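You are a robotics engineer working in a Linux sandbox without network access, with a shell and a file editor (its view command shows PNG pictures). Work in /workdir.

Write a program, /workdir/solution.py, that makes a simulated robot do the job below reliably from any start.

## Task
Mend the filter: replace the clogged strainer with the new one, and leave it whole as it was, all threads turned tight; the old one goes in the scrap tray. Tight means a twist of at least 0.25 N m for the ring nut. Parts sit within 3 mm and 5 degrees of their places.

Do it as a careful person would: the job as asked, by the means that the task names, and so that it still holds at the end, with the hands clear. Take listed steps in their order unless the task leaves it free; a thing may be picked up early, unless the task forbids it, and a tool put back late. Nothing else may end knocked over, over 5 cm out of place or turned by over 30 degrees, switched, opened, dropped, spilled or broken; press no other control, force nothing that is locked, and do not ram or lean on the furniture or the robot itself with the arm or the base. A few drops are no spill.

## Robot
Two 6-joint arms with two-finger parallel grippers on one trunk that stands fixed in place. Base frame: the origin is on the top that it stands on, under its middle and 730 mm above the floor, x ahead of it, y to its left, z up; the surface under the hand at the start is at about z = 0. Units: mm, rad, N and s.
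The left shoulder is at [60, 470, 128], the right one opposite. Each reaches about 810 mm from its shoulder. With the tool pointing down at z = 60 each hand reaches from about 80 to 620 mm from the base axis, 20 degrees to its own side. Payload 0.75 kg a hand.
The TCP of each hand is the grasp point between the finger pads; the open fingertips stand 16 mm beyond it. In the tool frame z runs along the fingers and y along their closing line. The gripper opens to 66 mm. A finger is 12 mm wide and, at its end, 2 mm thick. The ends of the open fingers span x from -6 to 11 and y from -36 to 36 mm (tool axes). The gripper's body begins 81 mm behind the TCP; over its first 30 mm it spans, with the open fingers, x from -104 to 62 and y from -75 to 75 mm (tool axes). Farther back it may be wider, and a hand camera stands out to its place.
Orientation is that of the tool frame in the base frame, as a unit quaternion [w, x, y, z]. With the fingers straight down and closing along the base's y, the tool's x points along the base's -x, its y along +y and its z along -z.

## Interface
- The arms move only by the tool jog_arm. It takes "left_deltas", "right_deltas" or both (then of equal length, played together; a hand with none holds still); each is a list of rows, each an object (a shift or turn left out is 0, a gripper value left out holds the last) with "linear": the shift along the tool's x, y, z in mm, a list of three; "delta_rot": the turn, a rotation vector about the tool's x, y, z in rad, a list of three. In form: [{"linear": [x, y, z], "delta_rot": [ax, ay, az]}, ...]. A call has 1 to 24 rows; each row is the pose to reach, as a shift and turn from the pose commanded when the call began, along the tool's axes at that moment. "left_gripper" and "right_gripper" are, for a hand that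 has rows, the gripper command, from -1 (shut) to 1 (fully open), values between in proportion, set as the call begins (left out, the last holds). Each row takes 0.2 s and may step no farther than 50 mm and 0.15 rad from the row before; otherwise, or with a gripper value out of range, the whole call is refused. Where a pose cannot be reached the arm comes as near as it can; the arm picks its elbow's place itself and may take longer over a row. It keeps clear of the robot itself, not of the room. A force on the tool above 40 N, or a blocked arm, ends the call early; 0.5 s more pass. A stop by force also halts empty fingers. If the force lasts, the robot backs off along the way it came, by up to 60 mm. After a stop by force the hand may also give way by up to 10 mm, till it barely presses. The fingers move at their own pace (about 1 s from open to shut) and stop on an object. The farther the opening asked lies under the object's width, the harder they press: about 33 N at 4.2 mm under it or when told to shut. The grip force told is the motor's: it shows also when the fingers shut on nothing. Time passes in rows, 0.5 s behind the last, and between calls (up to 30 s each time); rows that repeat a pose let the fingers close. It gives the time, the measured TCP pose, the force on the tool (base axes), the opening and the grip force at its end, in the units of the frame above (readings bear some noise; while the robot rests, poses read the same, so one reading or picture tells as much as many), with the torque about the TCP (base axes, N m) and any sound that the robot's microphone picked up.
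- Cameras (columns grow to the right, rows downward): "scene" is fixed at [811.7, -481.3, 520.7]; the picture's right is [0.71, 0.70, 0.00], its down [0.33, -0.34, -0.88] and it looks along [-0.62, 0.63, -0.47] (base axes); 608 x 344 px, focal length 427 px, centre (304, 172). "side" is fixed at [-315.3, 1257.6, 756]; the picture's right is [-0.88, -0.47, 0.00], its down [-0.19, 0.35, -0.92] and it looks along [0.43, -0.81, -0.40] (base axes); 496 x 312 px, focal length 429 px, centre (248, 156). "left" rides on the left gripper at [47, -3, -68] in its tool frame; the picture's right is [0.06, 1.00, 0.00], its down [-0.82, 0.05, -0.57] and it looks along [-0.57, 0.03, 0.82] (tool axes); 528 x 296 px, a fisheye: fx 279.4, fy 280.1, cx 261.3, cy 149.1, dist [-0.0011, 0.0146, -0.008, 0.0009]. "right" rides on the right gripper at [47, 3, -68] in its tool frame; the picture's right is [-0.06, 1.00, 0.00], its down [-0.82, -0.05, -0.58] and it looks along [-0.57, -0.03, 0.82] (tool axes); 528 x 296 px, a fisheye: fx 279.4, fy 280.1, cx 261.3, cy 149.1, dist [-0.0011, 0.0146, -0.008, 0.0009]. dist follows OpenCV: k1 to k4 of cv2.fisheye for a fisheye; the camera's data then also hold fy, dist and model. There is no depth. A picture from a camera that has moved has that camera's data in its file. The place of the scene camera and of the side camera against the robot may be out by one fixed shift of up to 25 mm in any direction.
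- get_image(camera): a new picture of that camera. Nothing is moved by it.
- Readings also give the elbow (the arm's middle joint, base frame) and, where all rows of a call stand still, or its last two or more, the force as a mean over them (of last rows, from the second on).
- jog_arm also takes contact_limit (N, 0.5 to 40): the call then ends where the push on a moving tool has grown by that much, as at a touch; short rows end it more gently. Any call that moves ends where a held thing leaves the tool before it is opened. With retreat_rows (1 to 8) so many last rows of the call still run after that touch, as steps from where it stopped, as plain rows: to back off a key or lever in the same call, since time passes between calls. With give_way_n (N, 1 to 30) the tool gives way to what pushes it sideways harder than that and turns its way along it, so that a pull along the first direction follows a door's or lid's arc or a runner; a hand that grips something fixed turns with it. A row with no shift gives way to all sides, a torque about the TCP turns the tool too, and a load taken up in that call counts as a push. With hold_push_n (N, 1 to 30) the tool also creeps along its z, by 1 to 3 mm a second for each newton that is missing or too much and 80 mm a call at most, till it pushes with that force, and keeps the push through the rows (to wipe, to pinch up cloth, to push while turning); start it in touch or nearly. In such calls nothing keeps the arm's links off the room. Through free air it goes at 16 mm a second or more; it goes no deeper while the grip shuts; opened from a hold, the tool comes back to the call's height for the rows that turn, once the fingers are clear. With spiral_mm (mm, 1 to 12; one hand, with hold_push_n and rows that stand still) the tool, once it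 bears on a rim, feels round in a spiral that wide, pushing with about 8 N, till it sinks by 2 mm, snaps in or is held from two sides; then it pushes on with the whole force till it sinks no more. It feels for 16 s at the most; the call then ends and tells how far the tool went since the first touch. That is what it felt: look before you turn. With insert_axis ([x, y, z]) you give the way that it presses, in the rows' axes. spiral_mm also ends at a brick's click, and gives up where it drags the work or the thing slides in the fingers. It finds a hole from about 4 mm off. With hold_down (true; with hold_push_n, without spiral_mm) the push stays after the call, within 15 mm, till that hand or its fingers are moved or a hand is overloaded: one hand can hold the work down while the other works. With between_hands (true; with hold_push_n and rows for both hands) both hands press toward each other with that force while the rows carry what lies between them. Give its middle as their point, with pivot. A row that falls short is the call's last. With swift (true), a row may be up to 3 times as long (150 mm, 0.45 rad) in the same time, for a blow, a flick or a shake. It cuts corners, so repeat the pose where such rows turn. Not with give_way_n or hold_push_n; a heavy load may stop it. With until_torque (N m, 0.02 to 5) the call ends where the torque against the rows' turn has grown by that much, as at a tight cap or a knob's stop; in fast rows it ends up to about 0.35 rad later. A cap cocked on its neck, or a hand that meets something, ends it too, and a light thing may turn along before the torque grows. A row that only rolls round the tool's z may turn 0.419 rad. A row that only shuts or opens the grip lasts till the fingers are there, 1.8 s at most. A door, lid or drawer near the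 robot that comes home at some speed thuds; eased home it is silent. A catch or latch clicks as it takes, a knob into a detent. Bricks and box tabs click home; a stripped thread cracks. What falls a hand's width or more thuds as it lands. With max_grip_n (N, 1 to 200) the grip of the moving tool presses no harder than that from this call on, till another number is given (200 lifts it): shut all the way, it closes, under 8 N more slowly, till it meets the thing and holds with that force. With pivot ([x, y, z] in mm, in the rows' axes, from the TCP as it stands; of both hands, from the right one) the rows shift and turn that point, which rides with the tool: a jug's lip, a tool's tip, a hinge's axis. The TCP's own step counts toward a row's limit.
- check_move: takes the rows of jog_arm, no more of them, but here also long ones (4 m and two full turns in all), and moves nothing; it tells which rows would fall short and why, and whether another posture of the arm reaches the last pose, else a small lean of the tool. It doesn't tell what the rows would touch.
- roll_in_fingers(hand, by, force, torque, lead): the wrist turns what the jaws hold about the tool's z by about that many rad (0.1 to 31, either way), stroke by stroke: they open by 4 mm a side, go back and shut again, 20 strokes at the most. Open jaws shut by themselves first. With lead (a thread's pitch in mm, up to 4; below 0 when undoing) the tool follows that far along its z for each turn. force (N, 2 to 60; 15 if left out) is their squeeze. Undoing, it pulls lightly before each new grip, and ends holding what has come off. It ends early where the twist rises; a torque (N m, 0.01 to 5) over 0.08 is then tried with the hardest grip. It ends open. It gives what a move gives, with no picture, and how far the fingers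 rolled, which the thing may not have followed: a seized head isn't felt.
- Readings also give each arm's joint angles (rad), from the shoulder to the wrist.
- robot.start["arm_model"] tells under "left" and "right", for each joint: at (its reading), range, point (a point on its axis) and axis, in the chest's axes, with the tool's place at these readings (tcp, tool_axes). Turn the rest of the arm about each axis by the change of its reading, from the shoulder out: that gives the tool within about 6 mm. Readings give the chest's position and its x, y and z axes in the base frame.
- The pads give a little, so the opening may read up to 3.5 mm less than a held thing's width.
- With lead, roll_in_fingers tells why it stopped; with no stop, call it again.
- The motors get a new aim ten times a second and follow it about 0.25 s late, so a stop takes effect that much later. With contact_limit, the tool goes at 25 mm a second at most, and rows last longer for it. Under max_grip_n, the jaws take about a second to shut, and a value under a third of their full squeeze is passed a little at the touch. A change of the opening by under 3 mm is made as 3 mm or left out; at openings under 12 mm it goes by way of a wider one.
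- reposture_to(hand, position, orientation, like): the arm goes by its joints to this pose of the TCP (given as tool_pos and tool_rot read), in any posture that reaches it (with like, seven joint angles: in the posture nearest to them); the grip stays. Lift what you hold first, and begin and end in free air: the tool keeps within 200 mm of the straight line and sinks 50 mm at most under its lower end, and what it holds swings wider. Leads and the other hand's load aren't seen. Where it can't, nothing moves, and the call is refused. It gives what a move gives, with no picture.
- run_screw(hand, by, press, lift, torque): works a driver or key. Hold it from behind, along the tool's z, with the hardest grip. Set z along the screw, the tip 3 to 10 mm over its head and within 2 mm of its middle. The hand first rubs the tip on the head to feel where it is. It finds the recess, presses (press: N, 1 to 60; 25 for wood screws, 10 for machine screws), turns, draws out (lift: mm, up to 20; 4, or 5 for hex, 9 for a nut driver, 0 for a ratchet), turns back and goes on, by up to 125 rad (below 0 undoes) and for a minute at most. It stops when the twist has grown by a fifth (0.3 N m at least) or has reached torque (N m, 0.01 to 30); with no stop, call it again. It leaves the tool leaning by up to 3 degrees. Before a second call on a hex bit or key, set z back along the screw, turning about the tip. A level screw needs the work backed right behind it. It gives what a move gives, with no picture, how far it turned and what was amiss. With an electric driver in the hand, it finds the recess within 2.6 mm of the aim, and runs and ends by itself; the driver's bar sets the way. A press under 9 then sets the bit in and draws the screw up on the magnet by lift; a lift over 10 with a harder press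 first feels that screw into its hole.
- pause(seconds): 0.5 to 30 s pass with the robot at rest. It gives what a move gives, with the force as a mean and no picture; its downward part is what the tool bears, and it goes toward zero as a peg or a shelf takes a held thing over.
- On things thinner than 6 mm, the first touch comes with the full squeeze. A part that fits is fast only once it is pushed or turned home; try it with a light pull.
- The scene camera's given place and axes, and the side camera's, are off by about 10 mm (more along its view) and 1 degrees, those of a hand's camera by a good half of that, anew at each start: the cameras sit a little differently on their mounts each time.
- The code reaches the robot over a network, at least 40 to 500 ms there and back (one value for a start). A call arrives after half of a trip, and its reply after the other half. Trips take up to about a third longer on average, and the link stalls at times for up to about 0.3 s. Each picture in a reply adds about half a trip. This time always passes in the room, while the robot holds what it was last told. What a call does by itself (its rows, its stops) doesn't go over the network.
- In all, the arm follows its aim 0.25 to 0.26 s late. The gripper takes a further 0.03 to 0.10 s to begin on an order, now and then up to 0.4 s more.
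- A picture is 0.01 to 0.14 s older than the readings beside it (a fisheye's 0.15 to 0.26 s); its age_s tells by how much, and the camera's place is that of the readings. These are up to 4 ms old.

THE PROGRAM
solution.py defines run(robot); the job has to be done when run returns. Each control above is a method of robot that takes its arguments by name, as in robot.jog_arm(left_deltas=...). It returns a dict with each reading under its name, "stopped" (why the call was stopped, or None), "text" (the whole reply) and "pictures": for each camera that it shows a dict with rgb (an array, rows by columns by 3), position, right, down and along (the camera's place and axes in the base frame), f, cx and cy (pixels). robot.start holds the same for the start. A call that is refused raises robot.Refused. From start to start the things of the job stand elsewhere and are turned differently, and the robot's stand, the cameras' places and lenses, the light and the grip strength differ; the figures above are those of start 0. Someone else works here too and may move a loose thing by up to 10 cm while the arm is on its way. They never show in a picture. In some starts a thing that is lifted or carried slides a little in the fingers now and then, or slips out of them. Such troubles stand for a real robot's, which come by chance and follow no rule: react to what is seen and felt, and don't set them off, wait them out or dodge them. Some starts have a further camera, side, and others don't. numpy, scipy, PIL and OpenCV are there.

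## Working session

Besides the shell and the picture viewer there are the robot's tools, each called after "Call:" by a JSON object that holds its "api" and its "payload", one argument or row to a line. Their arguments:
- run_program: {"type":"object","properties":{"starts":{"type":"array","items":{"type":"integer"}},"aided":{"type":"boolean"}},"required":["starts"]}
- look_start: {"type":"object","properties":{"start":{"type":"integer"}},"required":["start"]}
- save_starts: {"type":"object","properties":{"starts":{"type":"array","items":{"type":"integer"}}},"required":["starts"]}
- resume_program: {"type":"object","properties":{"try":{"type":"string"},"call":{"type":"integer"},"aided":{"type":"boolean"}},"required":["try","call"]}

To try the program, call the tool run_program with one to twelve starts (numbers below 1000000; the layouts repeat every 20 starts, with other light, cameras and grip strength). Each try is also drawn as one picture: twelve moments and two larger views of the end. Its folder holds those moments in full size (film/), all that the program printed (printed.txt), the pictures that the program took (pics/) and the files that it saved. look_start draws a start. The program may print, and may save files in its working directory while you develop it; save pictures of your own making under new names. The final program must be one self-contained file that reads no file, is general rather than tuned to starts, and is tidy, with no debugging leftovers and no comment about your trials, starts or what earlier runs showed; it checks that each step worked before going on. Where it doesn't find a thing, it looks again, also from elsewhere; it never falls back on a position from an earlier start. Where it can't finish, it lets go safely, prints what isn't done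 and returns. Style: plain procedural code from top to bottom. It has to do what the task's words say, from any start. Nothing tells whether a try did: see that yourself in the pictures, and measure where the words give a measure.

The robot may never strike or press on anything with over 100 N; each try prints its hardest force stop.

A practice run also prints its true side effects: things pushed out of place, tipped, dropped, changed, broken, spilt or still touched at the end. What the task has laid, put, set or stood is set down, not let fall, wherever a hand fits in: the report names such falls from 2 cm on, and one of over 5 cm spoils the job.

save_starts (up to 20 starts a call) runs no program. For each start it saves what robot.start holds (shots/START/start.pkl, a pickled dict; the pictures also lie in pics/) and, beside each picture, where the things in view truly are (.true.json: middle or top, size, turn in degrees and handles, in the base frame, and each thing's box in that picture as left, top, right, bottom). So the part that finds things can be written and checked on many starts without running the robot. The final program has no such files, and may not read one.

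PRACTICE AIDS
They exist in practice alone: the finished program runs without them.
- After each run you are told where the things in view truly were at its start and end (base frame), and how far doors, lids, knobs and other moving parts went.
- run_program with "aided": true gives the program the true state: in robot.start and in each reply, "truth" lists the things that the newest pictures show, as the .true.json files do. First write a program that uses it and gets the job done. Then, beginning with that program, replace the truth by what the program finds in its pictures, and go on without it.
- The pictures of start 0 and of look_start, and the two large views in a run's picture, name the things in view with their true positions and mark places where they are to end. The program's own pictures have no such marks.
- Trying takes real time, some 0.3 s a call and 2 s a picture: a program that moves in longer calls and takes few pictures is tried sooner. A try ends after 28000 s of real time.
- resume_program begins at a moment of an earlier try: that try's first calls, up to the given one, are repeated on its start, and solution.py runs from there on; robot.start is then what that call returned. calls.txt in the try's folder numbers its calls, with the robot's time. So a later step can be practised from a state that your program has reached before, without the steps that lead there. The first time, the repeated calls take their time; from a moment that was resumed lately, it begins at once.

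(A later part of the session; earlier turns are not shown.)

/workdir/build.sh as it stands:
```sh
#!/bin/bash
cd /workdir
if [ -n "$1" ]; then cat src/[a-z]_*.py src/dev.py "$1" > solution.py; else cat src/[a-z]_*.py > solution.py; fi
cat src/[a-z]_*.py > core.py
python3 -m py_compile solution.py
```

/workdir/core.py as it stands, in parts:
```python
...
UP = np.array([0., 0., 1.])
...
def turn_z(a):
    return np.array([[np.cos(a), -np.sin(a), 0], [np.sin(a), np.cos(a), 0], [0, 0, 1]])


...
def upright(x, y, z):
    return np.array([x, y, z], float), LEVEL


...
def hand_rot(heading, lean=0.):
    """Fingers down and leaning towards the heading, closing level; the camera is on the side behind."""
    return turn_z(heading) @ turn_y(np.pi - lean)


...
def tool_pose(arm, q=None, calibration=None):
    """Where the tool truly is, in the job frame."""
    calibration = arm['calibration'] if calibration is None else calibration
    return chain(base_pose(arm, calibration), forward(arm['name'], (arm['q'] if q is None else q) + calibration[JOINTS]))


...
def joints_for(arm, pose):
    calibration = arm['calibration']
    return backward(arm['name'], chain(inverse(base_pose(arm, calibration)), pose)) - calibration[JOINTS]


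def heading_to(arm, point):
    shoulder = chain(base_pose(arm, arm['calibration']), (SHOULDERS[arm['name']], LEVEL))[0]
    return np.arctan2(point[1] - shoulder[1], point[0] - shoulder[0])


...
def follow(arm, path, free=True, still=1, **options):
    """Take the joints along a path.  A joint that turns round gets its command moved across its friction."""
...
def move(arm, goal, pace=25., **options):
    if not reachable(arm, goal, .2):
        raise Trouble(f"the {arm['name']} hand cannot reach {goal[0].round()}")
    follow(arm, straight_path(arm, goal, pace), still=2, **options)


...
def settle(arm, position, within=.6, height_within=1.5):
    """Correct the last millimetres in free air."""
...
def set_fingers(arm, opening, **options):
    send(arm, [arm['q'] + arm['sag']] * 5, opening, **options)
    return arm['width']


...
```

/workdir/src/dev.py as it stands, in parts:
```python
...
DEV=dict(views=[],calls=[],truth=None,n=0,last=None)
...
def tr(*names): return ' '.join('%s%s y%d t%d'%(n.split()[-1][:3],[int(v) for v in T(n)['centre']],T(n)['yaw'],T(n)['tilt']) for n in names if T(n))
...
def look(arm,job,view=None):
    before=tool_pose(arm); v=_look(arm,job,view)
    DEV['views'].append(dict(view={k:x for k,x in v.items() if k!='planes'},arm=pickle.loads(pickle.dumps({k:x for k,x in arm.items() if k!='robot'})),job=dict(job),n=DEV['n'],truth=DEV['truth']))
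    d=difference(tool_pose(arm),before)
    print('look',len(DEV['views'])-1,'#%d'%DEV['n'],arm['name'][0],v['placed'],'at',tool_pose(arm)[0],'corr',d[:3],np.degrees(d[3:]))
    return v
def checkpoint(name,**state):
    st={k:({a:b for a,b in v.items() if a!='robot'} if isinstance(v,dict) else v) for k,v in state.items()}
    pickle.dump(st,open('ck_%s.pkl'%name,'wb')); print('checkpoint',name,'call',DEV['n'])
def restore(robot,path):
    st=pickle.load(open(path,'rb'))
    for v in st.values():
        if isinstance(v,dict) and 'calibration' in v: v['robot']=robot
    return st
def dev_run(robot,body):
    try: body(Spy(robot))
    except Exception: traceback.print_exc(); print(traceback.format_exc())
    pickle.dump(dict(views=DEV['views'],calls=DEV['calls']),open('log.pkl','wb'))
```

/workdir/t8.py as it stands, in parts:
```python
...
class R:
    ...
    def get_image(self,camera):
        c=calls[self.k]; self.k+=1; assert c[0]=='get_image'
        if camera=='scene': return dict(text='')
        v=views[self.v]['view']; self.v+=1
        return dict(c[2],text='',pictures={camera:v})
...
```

View /workdir/v/a.png

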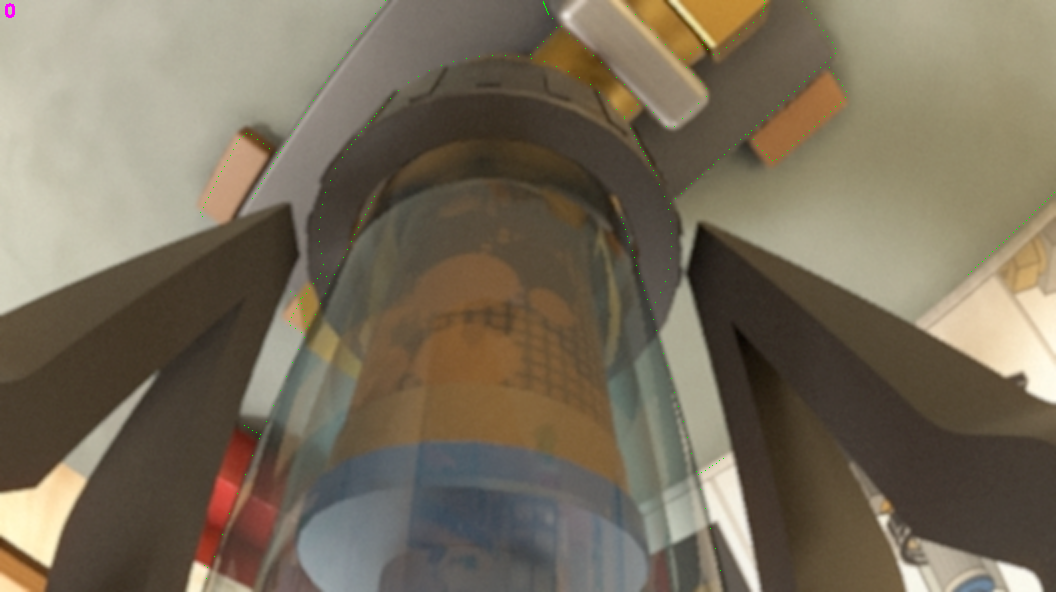

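```bash
cd /workdir
cat >> src/dev.py <<'EOF'
def rep(arm,t,*names): print(t,'#%d'%DEV['n'],'lag',(arm['command']-arm['q']-arm['sag'])*1000,'at',tool_pose(arm)[0],'w',arm['width'],'Fz',DEV['last'][arm['name']+'_wrist_force'][2],tr(*names),flush=True)
EOF
cat > x5.py <<'EOF'
def body(robot):
    S=restore(robot,'/workdir/runs/008_start0/ck_loose.pkl'); arm,other,job,F=S['arm'],S['other'],S['job'],S['F']
    robot.get_image(camera='scene'); N=('ring nut','filter bowl','filter head','swirl cap')
    job['nut']=upright(0,0,63.7)
    hd=heading_to(arm,np.zeros(3)); u=turn_z(hd)[:,0]; R=hand_rot(hd,np.radians(10))
    move(arm,(110*UP,hand_rot(hd))); move(arm,(110*UP,R)); settle(arm,110*UP); look(arm,job)
    set_fingers(arm,0); rep(arm,'grip',*N); look(arm,job)
    for z in list(range(114,140,4))+list(range(150,221,12)):
        move(arm,(z*UP,R)); rep(arm,'up%d'%z,*N)
        if z in(138,174,210):
            job.pop('bowl',0); job.pop('nut',0); job['old']=upright(0,0,73); look(arm,job); robot.get_image(camera='scene')
    checkpoint('lifted',arm=arm,other=other,job=job,F=F)
def run(robot): dev_run(robot,body)
EOF
./build.sh x5.py
```

```text
(no output)
```

Call:
{"api": "resume_program", "payload": {
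  "try": "008_start0",
  "call": 87,
  "aided": true
}}

```text
start 0: the program ran to its end; ended at 151 s after 33 calls; force stops 0; side effects: filter bowl is still touched; picture: runs/009_start0/film.png
truly, at the start (base frame, mm): strainer middle [297.0, 187.0, 40.0], turned -54.0 degrees; swirl cap middle [375.0, 20.0, 132.0], turned -90.0 degrees; filter bowl middle [375.0, 20.0, 109.0], turned -90.0 degrees; ring nut middle [375.0, 20.0, 67.0], turned -90.0 degrees; clogged strainer middle [375.0, 20.0, 101.0], turned -90.0 degrees; scrap tray top [415.0, -195.0, 16.0], turned -90.0 degrees; filter head middle [375.0, 20.0, 49.0], turned -90.0 degrees; scrap tray middle [415.0, -195.0, 26.0], turned -90.0 degrees; water filter job board middle [355.0, 20.0, 10.0], turned -90.0 degrees; leaflet middle [637.0, 20.0, 133.0], turned -90.0 degrees
truly, at the end (base frame, mm): strainer middle [297.0, 187.0, 40.0], turned -54.0 degrees; swirl cap middle [375.0, 20.0, 132.0], turned -90.0 degrees; filter bowl middle [374.0, 20.0, 209.0], turned -90.0 degrees; ring nut middle [375.0, 20.0, 168.0], turned -47.0 degrees; clogged strainer middle [375.0, 20.0, 101.0], turned -90.0 degrees; scrap tray top [415.0, -195.0, 16.0], turned -90.0 degrees; filter head middle [375.0, 20.0, 49.0], turned -90.0 degrees; water filter job board middle [355.0, 20.0, 10.0], turned -90.0 degrees; leaflet middle [637.0, 20.0, 133.0], turned -90.0 degrees; scrap tray middle [415.0, -195.0, 26.0], turned -90.0 degrees
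p118 #16 lag [-2.1 -7.0 -4.5 -0.3  3.7  0.0] at [ -0.6   0.1 117.4] w 41.6 Fz -7.3 nut[375, 20, 75] y-47 t0 bow[374, 20, 117] y-90 t0 hea[375, 20, 49] y-90 t0 cap[375, 20, 132] y-90 t0
up122 #17 lag [-3.1 -5.9 -4.5  1.8  3.2  0.1] at [  0.5   0.4 122.5] w 41.6 Fz -5.9 nut[376, 20, 80] y-48 t0 bow[375, 20, 122] y-90 t0 hea[375, 20, 49] y-90 t0 cap[375, 20, 132] y-90 t0
up126 #18 lag [-3.5 -3.9 -4.5  0.3  5.1 -3.8] at [  0.5   0.2 126.3] w 41.6 Fz -5.2 nut[376, 20, 84] y-48 t0 bow[376, 20, 125] y-90 t0 hea[375, 20, 49] y-90 t0 cap[375, 20, 132] y-90 t0
up130 #19 lag [-3.7  6.7 -4.5 -3.7  0.9 -4.4] at [  0.8  -0.4 132.5] w 41.6 Fz -3.9 nut[377, 19, 90] y-48 t0 bow[376, 19, 132] y-90 t0 hea[375, 20, 49] y-90 t0 cap[375, 20, 132] y-90 t0
up134 #20 lag [-3.0 -6.1 -8.4 -4.9  4.5 -3.1] at [ -0.1  -0.1 133.3] w 41.6 Fz -4.4 nut[375, 19, 91] y-47 t0 bow[375, 19, 133] y-90 t0 hea[375, 20, 49] y-90 t0 cap[375, 20, 132] y-90 t0
up138 #21 lag [ 3.7 -5.6 -4.5 -7.3  2.1  5.4] at [ -0.6   0.0 138.4] w 41.6 Fz -6.5 nut[375, 20, 96] y-47 t0 bow[374, 20, 137] y-90 t0 hea[375, 20, 49] y-90 t0 cap[375, 20, 132] y-90 t0
look 2 #22 l True at [ -0.7   0.0 138.3] corr [-0.1  0.0 -0.0] [ 0.0  0.0 -0.0]
up150 #24 lag [ 2.0 -5.2 -4.5 -1.2 -1.7  2.5] at [ -0.1   0.5 152.1] w 41.6 Fz -2.1 nut[375, 20, 110] y-47 t0 bow[375, 20, 151] y-90 t0 hea[375, 20, 49] y-90 t0 cap[375, 20, 132] y-90 t0
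up162 #25 lag [-4.6 10.2 -4.5  6.8  1.2 -4.7] at [  0.3   0.4 164.2] w 41.6 Fz -6.0 nut[376, 20, 122] y-47 t0 bow[375, 20, 163] y-90 t0 hea[375, 20, 49] y-90 t0 cap[375, 20, 132] y-90 t0
up174 #26 lag [-2.0 18.7 -4.5  0.1  2.2 -0.6] at [ -0.6   0.9 177.3] w 41.6 Fz -5.9 nut[375, 20, 135] y-47 t1 bow[374, 20, 176] y-90 t1 hea[375, 20, 49] y-90 t0 cap[375, 20, 132] y-90 t0
look 3 #27 l True at [ -0.4   1.0 177.4] corr [0.2 0.2 0.1] [-0.0  0.1 -0.0]
up186 #29 lag [ 2.4  7.0 -4.5 -1.9 -0.8 -0.1] at [  0.0  -0.4 188.0] w 41.6 Fz -7.5 nut[376, 19, 145] y-48 t0 bow[375, 19, 187] y-90 t0 hea[375, 20, 49] y-90 t0 cap[375, 20, 132] y-90 t0
up198 #30 lag [ 2.3  7.0 -4.5 -1.0  2.7 -2.1] at [ -0.4   0.3 198.5] w 41.6 Fz -7.0 nut[375, 19, 156] y-47 t0 bow[374, 19, 197] y-90 t0 hea[375, 20, 49] y-90 t0 cap[375, 20, 132] y-90 t0
up210 #31 lag [ 1.8  7.0 -4.5  3.2 -0.6 -1.6] at [ -0.4   0.7 210.1] w 41.6 Fz -8.7 nut[375, 20, 168] y-47 t0 bow[374, 20, 209] y-90 t0 hea[375, 20, 49] y-90 t0 cap[375, 20, 132] y-90 t0
look 4 #32 l True at [ -0.5   0.4 210.3] corr [-0.0 -0.3  0.1] [-0.0  0.0 -0.0]
checkpoint lifted call 33
```

```bash
cd /workdir && head -6 runs/009_start0/printed.txt | cut -c1-220; ls runs/009_start0/pics; python3 show.py 009_start0 "[1,2,3,4]" 1.8
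```

```text
look 0 #12 l True at [  0.0   0.2 109.4] corr [ 0.3  0.1 -0.1] [-0.0 -0.0  0.0]
grip #13 lag [-0.2 -2.0  5.2 -0.0 -3.2 -0.0] at [  0.4  -0.2 109.9] w 41.6 Fz 0.8 nut[375, 20, 74] y-47 t0 bow[375, 20, 109] y-90 t0 hea[375, 20, 49] y-90 t0 cap[375, 20, 132] y-90 t0
look 1 #14 l True at [  0.4  -0.2 110.0] corr [-0.0 -0.0  0.1] [-0.0  0.0  0.0]
up114 #15 lag [-1.8 -9.0 -4.5 -1.6  4.3 -1.7] at [  1.4  -0.2 113.5] w 41.6 Fz -7.1 nut[376, 20, 74] y-47 t0 bow[376, 20, 113] y-90 t0 hea[375, 20, 49] y-90 t0 cap[375, 20, 132] y-90 t0
up118 #16 lag [-2.1 -7.0 -4.5 -0.3  3.7  0.0] at [ -0.6   0.1 117.4] w 41.6 Fz -7.3 nut[375, 20, 75] y-47 t0 bow[374, 20, 117] y-90 t0 hea[375, 20, 49] y-90 t0 cap[375, 20, 132] y-90 t0
up122 #17 lag [-3.1 -5.9 -4.5  1.8  3.2  0.1] at [  0.5   0.4 122.5] w 41.6 Fz -5.9 nut[376, 20, 80] y-48 t0 bow[375, 20, 122] y-90 t0 hea[375, 20, 49] y-90 t0 cap[375, 20, 132] y-90 t0
108_left.json
108_left.png
109_scene.json
109_scene.png
121_left.json
121_left.png
123_left.json
123_left.png
132_left.json
132_left.png
133_scene.json
133_scene.png
137_left.json
137_left.png
138_scene.json
138_scene.png
142_left.json
142_left.png
143_scene.json
143_scene.png
```

View /workdir/v/a.png

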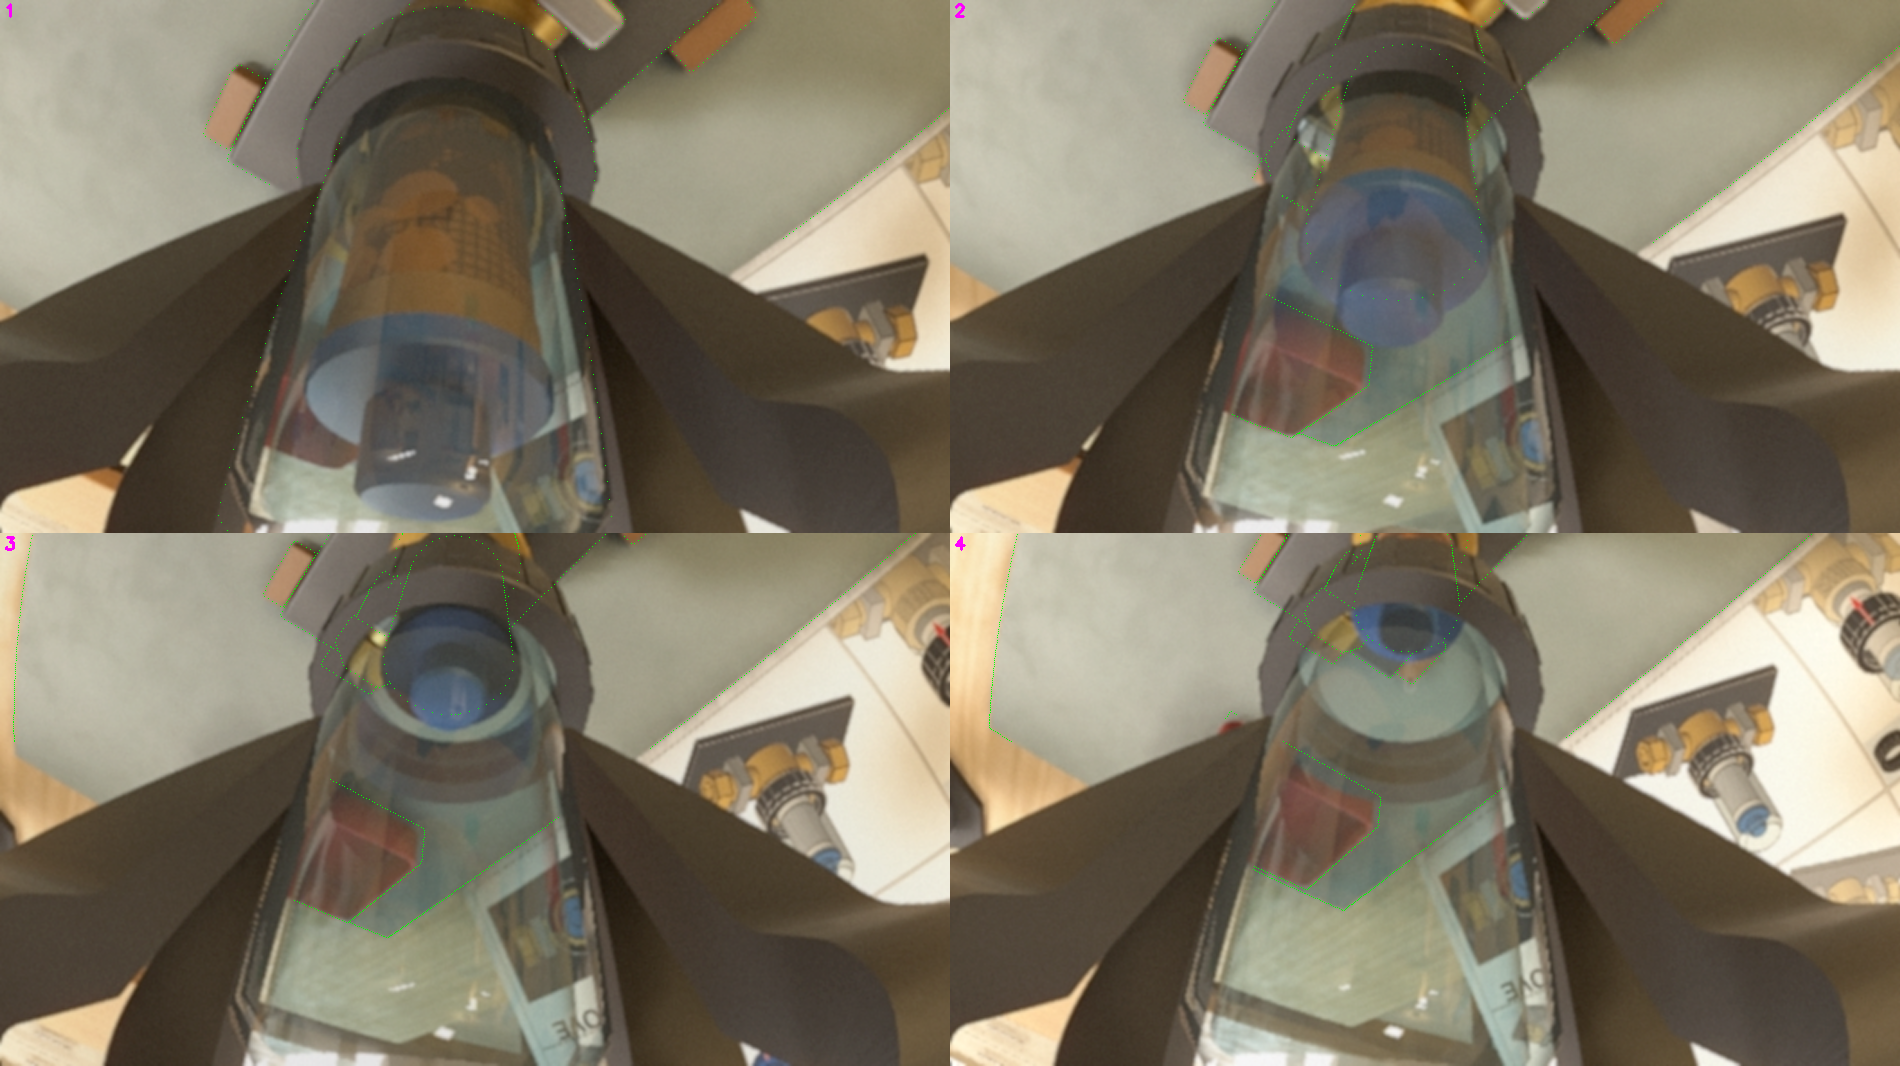

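View /workdir/runs/009_start0/film.png

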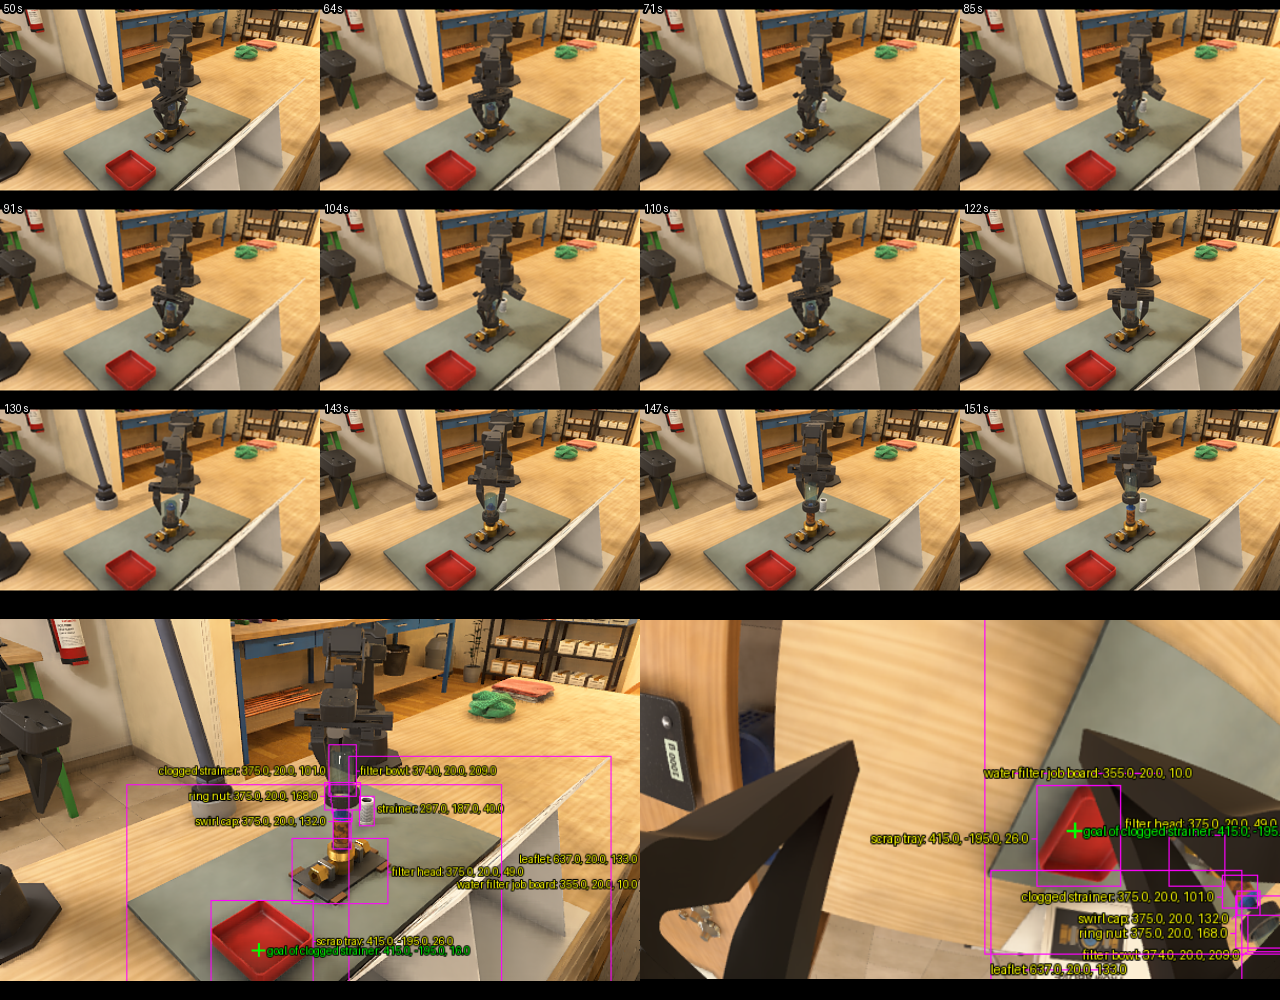

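```bash
cd /workdir
cat > x6.py <<'EOF'
def body(robot):
    S=restore(robot,'/workdir/runs/009_start0/ck_lifted.pkl'); arm,other,job,F=S['arm'],S['other'],S['job'],S['F']
    robot.get_image(camera='scene'); N=('ring nut','filter bowl')
    def P(x,y,z,lean=10,roll=0,back=0):
        p=np.array([x,y,z],float); hd=heading_to(arm,p); return p-back*turn_z(hd)[:,0],hand_rot(hd,np.radians(lean))@turn_z(np.radians(roll))
    move(arm,P(60,150,200)); move(arm,P(60,150,80)); rep(arm,'over',*N)
    for z in range(76,44,-4):
        follow(arm,[joints_for(arm,P(60,150,z))],free=False,still=0); rep(arm,'down%d'%z,*N)
    set_fingers(arm,66); rep(arm,'open',*N); move(arm,P(60,150,130)); job['bowl']=upright(60,150,12); job['nut']=upright(60,150,12); look(arm,job)
    move(arm,P(60,150,170,back=50)); look(arm,job)
    N=('swirl cap','clogged strainer','filter head'); job['cap']=upright(0,0,120)
    move(arm,P(0,0,190,back=80)); look(arm,job)
    move(arm,P(0,0,170,back=30)); look(arm,job)
    move(arm,P(0,0,170)); move(arm,P(0,0,151)); settle(arm,151*UP); look(arm,job)
    checkpoint('cap',arm=arm,other=other,job=job,F=F)
    set_fingers(arm,0); rep(arm,'grip',*N); look(arm,job)
    for z in range(154,175,3):
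        follow(arm,[joints_for(arm,P(0,0,z))],free=False,still=0); rep(arm,'up%d'%z,*N)
    job.pop('cap'); move(arm,P(0,0,185)); look(arm,job)
    move(arm,P(-100,60,185)); look(arm,job); move(arm,P(-100,60,60)); rep(arm,'over',*N)
    for z in range(52,36,-3):
        follow(arm,[joints_for(arm,P(-100,60,z))],free=False,still=0); rep(arm,'down%d'%z,*N)
    set_fingers(arm,40); rep(arm,'open',*N); job['cap']=upright(-100,60,12); move(arm,P(-100,60,80),opening=66); look(arm,job)
    move(arm,P(-100,60,70,30,back=50)); look(arm,job)
    move(arm,P(0,0,170,back=90)); look(arm,job)
    move(arm,P(0,0,160,back=20)); look(arm,job)
    checkpoint('old',arm=arm,other=other,job=job,F=F)
def run(robot): dev_run(robot,body)
EOF
./build.sh x6.py; wc -l runs/009_start0/calls.txt
```

```text
120 runs/009_start0/calls.txt
```

Call:
{"api": "resume_program", "payload": {
  "try": "009_start0",
  "call": 120,
  "aided": true
}}

```text
start 0: the program ran to its end; ended at 211 s after 56 calls; force stops 0; side effects: none; picture: runs/010_start0/film.png
truly, at the start (base frame, mm): strainer middle [297.0, 187.0, 40.0], turned -54.0 degrees; swirl cap middle [375.0, 20.0, 132.0], turned -90.0 degrees; filter bowl middle [375.0, 20.0, 109.0], turned -90.0 degrees; ring nut middle [375.0, 20.0, 67.0], turned -90.0 degrees; clogged strainer middle [375.0, 20.0, 101.0], turned -90.0 degrees; scrap tray top [415.0, -195.0, 16.0], turned -90.0 degrees; filter head middle [375.0, 20.0, 49.0], turned -90.0 degrees; scrap tray middle [415.0, -195.0, 26.0], turned -90.0 degrees; water filter job board middle [355.0, 20.0, 10.0], turned -90.0 degrees; leaflet middle [637.0, 20.0, 133.0], turned -90.0 degrees
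truly, at the end (base frame, mm): strainer middle [297.0, 187.0, 40.0], turned -54.0 degrees; swirl cap middle [279.0, 77.0, 24.0], turned -95.0 degrees; filter bowl middle [433.0, 166.0, 54.0], turned -74.0 degrees; ring nut middle [432.0, 166.0, 23.0], turned -31.0 degrees; clogged strainer middle [375.0, 20.0, 101.0], turned -90.0 degrees; scrap tray top [415.0, -195.0, 16.0], turned -90.0 degrees; filter head middle [375.0, 20.0, 49.0], turned -90.0 degrees; water filter job board middle [355.0, 20.0, 10.0], turned -90.0 degrees; scrap tray middle [415.0, -195.0, 26.0], turned -90.0 degrees; leaflet middle [637.0, 20.0, 133.0], turned -90.0 degrees
75, 20, 101] y-90 t0 hea[375, 20, 49] y-90 t0
up163 #33 lag [  3.7  24.8 -11.9  -0.4   7.4  -4.1] at [ -0.7  -0.7 162.3] w 14.6 Fz -4.2 cap[374, 19, 142] y-90 t0 str[375, 20, 101] y-90 t0 hea[375, 20, 49] y-90 t0
up166 #34 lag [ 3.2 -8.1  1.6  1.0 -8.3 -1.8] at [  0.0   0.8 169.4] w 14.6 Fz -5.6 cap[375, 20, 149] y-89 t0 str[375, 20, 101] y-90 t0 hea[375, 20, 49] y-90 t0
up169 #35 lag [ 3.9 -1.9 -2.2 -6.0  0.5 -2.0] at [  0.5  -0.0 170.4] w 14.6 Fz 4.5 cap[376, 19, 150] y-90 t0 str[375, 20, 101] y-90 t0 hea[375, 20, 49] y-90 t0
up172 #36 lag [  3.7  15.5 -16.0  -5.7   8.6  -3.7] at [ -0.6   0.9 173.1] w 14.6 Fz -6.6 cap[375, 20, 152] y-90 t0 str[375, 20, 101] y-90 t0 hea[375, 20, 49] y-90 t0
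look 6 #38 l True at [ -1.0   0.9 191.9] corr [ 0.0 -0.0  0.1] [-0.0  0.0  0.0]
look 7 #40 l True at [-100.2   59.3  181.0] corr [-0.4 -0.1 -0.4] [-0.0 -0.0  0.0]
over #41 lag [ 3.4  7.0  4.5 -3.9 -1.5 -0.2] at [-99.5  58.5  65.1] w 14.6 Fz 4.8 cap[276, 78, 45] y-96 t0 str[375, 20, 101] y-90 t0 hea[375, 20, 49] y-90 t0
down52 #42 lag [ 4.1  5.0  8.2 -6.9 -5.0 -1.2] at [-99.6  59.6  52.1] w 14.6 Fz 4.2 cap[276, 79, 31] y-95 t0 str[375, 20, 101] y-90 t0 hea[375, 20, 49] y-90 t0
down49 #43 lag [  5.4   5.8   8.5 -11.2  -3.8   6.4] at [-99.8  59.8  48.6] w 14.6 Fz 4.8 cap[276, 79, 28] y-95 t0 str[375, 20, 101] y-90 t0 hea[375, 20, 49] y-90 t0
down46 #44 lag [ 2.3  7.6  2.3 -5.8  3.2 -0.8] at [-99.9  60.9  44.7] w 14.6 Fz 4.3 cap[276, 80, 24] y-95 t0 str[375, 20, 101] y-90 t0 hea[375, 20, 49] y-90 t0
down43 #45 lag [-4.2  9.8 -0.1  4.8 -8.2 -6.5] at [-99.3  59.8  45.1] w 14.6 Fz 5.7 cap[277, 79, 24] y-95 t0 str[375, 20, 101] y-90 t0 hea[375, 20, 49] y-90 t0
down40 #46 lag [-6.1 15.6 11.0  6.0 -4.8 -8.7] at [-97.7  57.3  44.6] w 14.6 Fz 12.2 cap[278, 77, 24] y-95 t0 str[375, 20, 101] y-90 t0 hea[375, 20, 49] y-90 t0
down37 #47 lag [-6.5 26.6 20.4  3.1 -8.5 -5.2] at [-97.7  57.2  44.6] w 14.6 Fz 21.0 cap[278, 77, 24] y-95 t0 str[375, 20, 101] y-90 t0 hea[375, 20, 49] y-90 t0
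open #48 lag [-0.3 -6.0 -1.5 -0.6  0.0 -0.8] at [-98.0  58.2  41.4] w 39.4 Fz -2.8 cap[279, 77, 24] y-95 t0 str[375, 20, 101] y-90 t0 hea[375, 20, 49] y-90 t0
look 8 #50 l True at [-100.4   60.9   73.9] corr [-0.0  0.1 -0.6] [ 0.0 -0.0 -0.0]
look 9 #52 l True at [-123.2  101.6   73.1] corr [ 0.1  0.0 -0.4] [ 0.0  0.0 -0.0]
look 10 #54 l True at [-55.3  73.7 170.4] corr [-0.1  0.2  0.5] [-0.0 -0.0  0.0]
look 11 #56 l True at [-10.7  15.7 159.9] corr [ 0.0 -0.1  0.1] [-0.0  0.0  0.0]
checkpoint old call 56
```

```bash
cd /workdir && head -36 runs/010_start0/printed.txt | cut -c1-200; python3 show.py 010_start0 "range(12)" 1.2 "['head','board','tray']"
```

```text
over #3 lag [-2.0  7.0  4.5  1.5 -1.7 -1.8] at [ 59.3 149.8  86.2] w 41.6 Fz 4.0 nut[436, 169, 44] y-32 t1 bow[435, 170, 85] y-74 t1
down76 #4 lag [ 0.7  6.1  2.8  1.7 -2.6 -1.9] at [ 59.5 150.4  75.0] w 41.6 Fz 2.0 nut[435, 170, 33] y-31 t0 bow[435, 170, 74] y-74 t0
down72 #5 lag [-3.4  7.8  2.8  1.5  0.1  1.8] at [ 60.5 150.6  71.9] w 41.6 Fz 3.9 nut[437, 170, 30] y-31 t0 bow[436, 170, 71] y-74 t0
down68 #6 lag [-4.2  7.7  5.3 -0.0 -3.4  2.0] at [ 60.4 150.5  68.1] w 41.6 Fz 3.6 nut[436, 170, 26] y-31 t0 bow[436, 170, 67] y-74 t0
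down64 #7 lag [-4.4  6.1 10.5 -3.4 -7.8  2.2] at [ 60.7 149.8  64.7] w 41.6 Fz 4.0 nut[437, 170, 23] y-32 t0 bow[436, 169, 64] y-74 t0
down60 #8 lag [-4.2  5.8 10.5 -4.5 -7.2  4.0] at [ 60.1 150.0  59.4] w 41.6 Fz 3.8 nut[436, 170, 23] y-32 t0 bow[435, 170, 59] y-74 t0
down56 #9 lag [-1.7  6.5  7.4 -5.5 -4.2  5.4] at [ 59.0 149.5  54.9] w 41.6 Fz 3.6 nut[435, 170, 23] y-32 t0 bow[434, 169, 54] y-74 t0
down52 #10 lag [ 3.4 12.8  5.9 -3.7 -0.4 -0.3] at [ 60.0 148.8  54.4] w 41.6 Fz 12.7 nut[435, 169, 23] y-32 t0 bow[435, 169, 54] y-75 t0
down48 #11 lag [ 5.0 23.6 10.2  2.8 -7.1 -5.2] at [ 60.4 148.5  54.4] w 41.6 Fz 17.0 nut[435, 169, 23] y-32 t0 bow[436, 168, 54] y-75 t0
open #12 lag [-4.8 -4.6 -3.2  1.5  5.8 -1.4] at [ 61.5 150.3  51.3] w 65.5 Fz -2.1 nut[432, 166, 23] y-31 t0 bow[433, 166, 54] y-74 t0
look 0 #14 l True at [ 58.7 150.3 123.8] corr [-0.1  0.1 -0.1] [ 0.1 -0.1 -0.1]
look 1 #16 l True at [ 21.6 179.6 172.2] corr [ 0.2  0.2 -0.1] [-0.0 -0.0 -0.0]
look 2 #18 l True at [-47.2  66.8 192.5] corr [-0.6  0.2 -0.1] [-0.0 -0.0 -0.0]
look 3 #20 l True at [-16.9  24.5 170.3] corr [ 0.0 -0.1  0.0] [0.0 0.0 0.0]
look 4 #27 l True at [ -0.2   0.3 151.0] corr [ 0.0  0.1 -0.3] [0.0 0.0 0.0]
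checkpoint cap call 27
grip #28 lag [-0.4 -0.5  6.3  1.3 -7.8 -4.6] at [ -0.4   0.5 152.6] w 14.6 Fz 1.4 cap[375, 20, 132] y-90 t0 str[375, 20, 101] y-90 t0 hea[375, 20, 49] y-90 t0
look 5 #29 l True at [ -0.1   0.4 152.8] corr [ 0.2 -0.1  0.1] [0.0 0.0 0.0]
up154 #30 lag [ -0.9  12.6 -10.5  -0.4   2.6  -7.8] at [ -0.8   0.9 155.1] w 14.6 Fz -5.4 cap[375, 20, 135] y-90 t0 str[375, 20, 101] y-90 t0 hea[375, 20, 49] y-90 t0
up157 #31 lag [ 2.1 19.9 -7.3 -2.0  0.4 -5.1] at [ -0.1  -0.0 162.0] w 14.6 Fz -5.6 cap[375, 19, 141] y-89 t0 str[375, 20, 101] y-90 t0 hea[375, 20, 49] y-90 t0
up160 #32 lag [  2.8  26.9 -13.5  -3.2   8.6  -1.7] at [ -0.2  -0.0 162.0] w 14.6 Fz -4.4 cap[375, 19, 141] y-90 t0 str[375, 20, 101] y-90 t0 hea[375, 20, 49] y-90 t0
up163 #33 lag [  3.7  24.8 -11.9  -0.4   7.4  -4.1] at [ -0.7  -0.7 162.3] w 14.6 Fz -4.2 cap[374, 19, 142] y-90 t0 str[375, 20, 101] y-90 t0 hea[375, 20, 49] y-90 t0
up166 #34 lag [ 3.2 -8.1  1.6  1.0 -8.3 -1.8] at [  0.0   0.8 169.4] w 14.6 Fz -5.6 cap[375, 20, 149] y-89 t0 str[375, 20, 101] y-90 t0 hea[375, 20, 49] y-90 t0
up169 #35 lag [ 3.9 -1.9 -2.2 -6.0  0.5 -2.0] at [  0.5  -0.0 170.4] w 14.6 Fz 4.5 cap[376, 19, 150] y-90 t0 str[375, 20, 101] y-90 t0 hea[375, 20, 49] y-90 t0
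up172 #36 lag [  3.7  15.5 -16.0  -5.7   8.6  -3.7] at [ -0.6   0.9 173.1] w 14.6 Fz -6.6 cap[375, 20, 152] y-90 t0 str[375, 20, 101] y-90 t0 hea[375, 20, 49] y-90 t0
look 6 #38 l True at [ -1.0   0.9 191.9] corr [ 0.0 -0.0  0.1] [-0.0  0.0  0.0]
look 7 #40 l True at [-100.2   59.3  181.0] corr [-0.4 -0.1 -0.4] [-0.0 -0.0  0.0]
over #41 lag [ 3.4  7.0  4.5 -3.9 -1.5 -0.2] at [-99.5  58.5  65.1] w 14.6 Fz 4.8 cap[276, 78, 45] y-96 t0 str[375, 20, 101] y-90 t0 hea[375, 20, 49] y-90 t0
down52 #42 lag [ 4.1  5.0  8.2 -6.9 -5.0 -1.2] at [-99.6  59.6  52.1] w 14.6 Fz 4.2 cap[276, 79, 31] y-95 t0 str[375, 20, 101] y-90 t0 hea[375, 20, 49] y-90 t0
down49 #43 lag [  5.4   5.8   8.5 -11.2  -3.8   6.4] at [-99.8  59.8  48.6] w 14.6 Fz 4.8 cap[276, 79, 28] y-95 t0 str[375, 20, 101] y-90 t0 hea[375, 20, 49] y-90 t0
down46 #44 lag [ 2.3  7.6  2.3 -5.8  3.2 -0.8] at [-99.9  60.9  44.7] w 14.6 Fz 4.3 cap[276, 80, 24] y-95 t0 str[375, 20, 101] y-90 t0 hea[375, 20, 49] y-90 t0
down43 #45 lag [-4.2  9.8 -0.1  4.8 -8.2 -6.5] at [-99.3  59.8  45.1] w 14.6 Fz 5.7 cap[277, 79, 24] y-95 t0 str[375, 20, 101] y-90 t0 hea[375, 20, 49] y-90 t0
down40 #46 lag [-6.1 15.6 11.0  6.0 -4.8 -8.7] at [-97.7  57.3  44.6] w 14.6 Fz 12.2 cap[278, 77, 24] y-95 t0 str[375, 20, 101] y-90 t0 hea[375, 20, 49] y-90 t0
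down37 #47 lag [-6.5 26.6 20.4  3.1 -8.5 -5.2] at [-97.7  57.2  44.6] w 14.6 Fz 21.0 cap[278, 77, 24] y-95 t0 str[375, 20, 101] y-90 t0 hea[375, 20, 49] y-90 t0
open #48 lag [-0.3 -6.0 -1.5 -0.6  0.0 -0.8] at [-98.0  58.2  41.4] w 39.4 Fz -2.8 cap[279, 77, 24] y-95 t0 str[375, 20, 101] y-90 t0 hea[375, 20, 49] y-90 t0
look 8 #50 l True at [-100.4   60.9   73.9] corr [-0.0  0.1 -0.6] [ 0.0 -0.0 -0.0]
```

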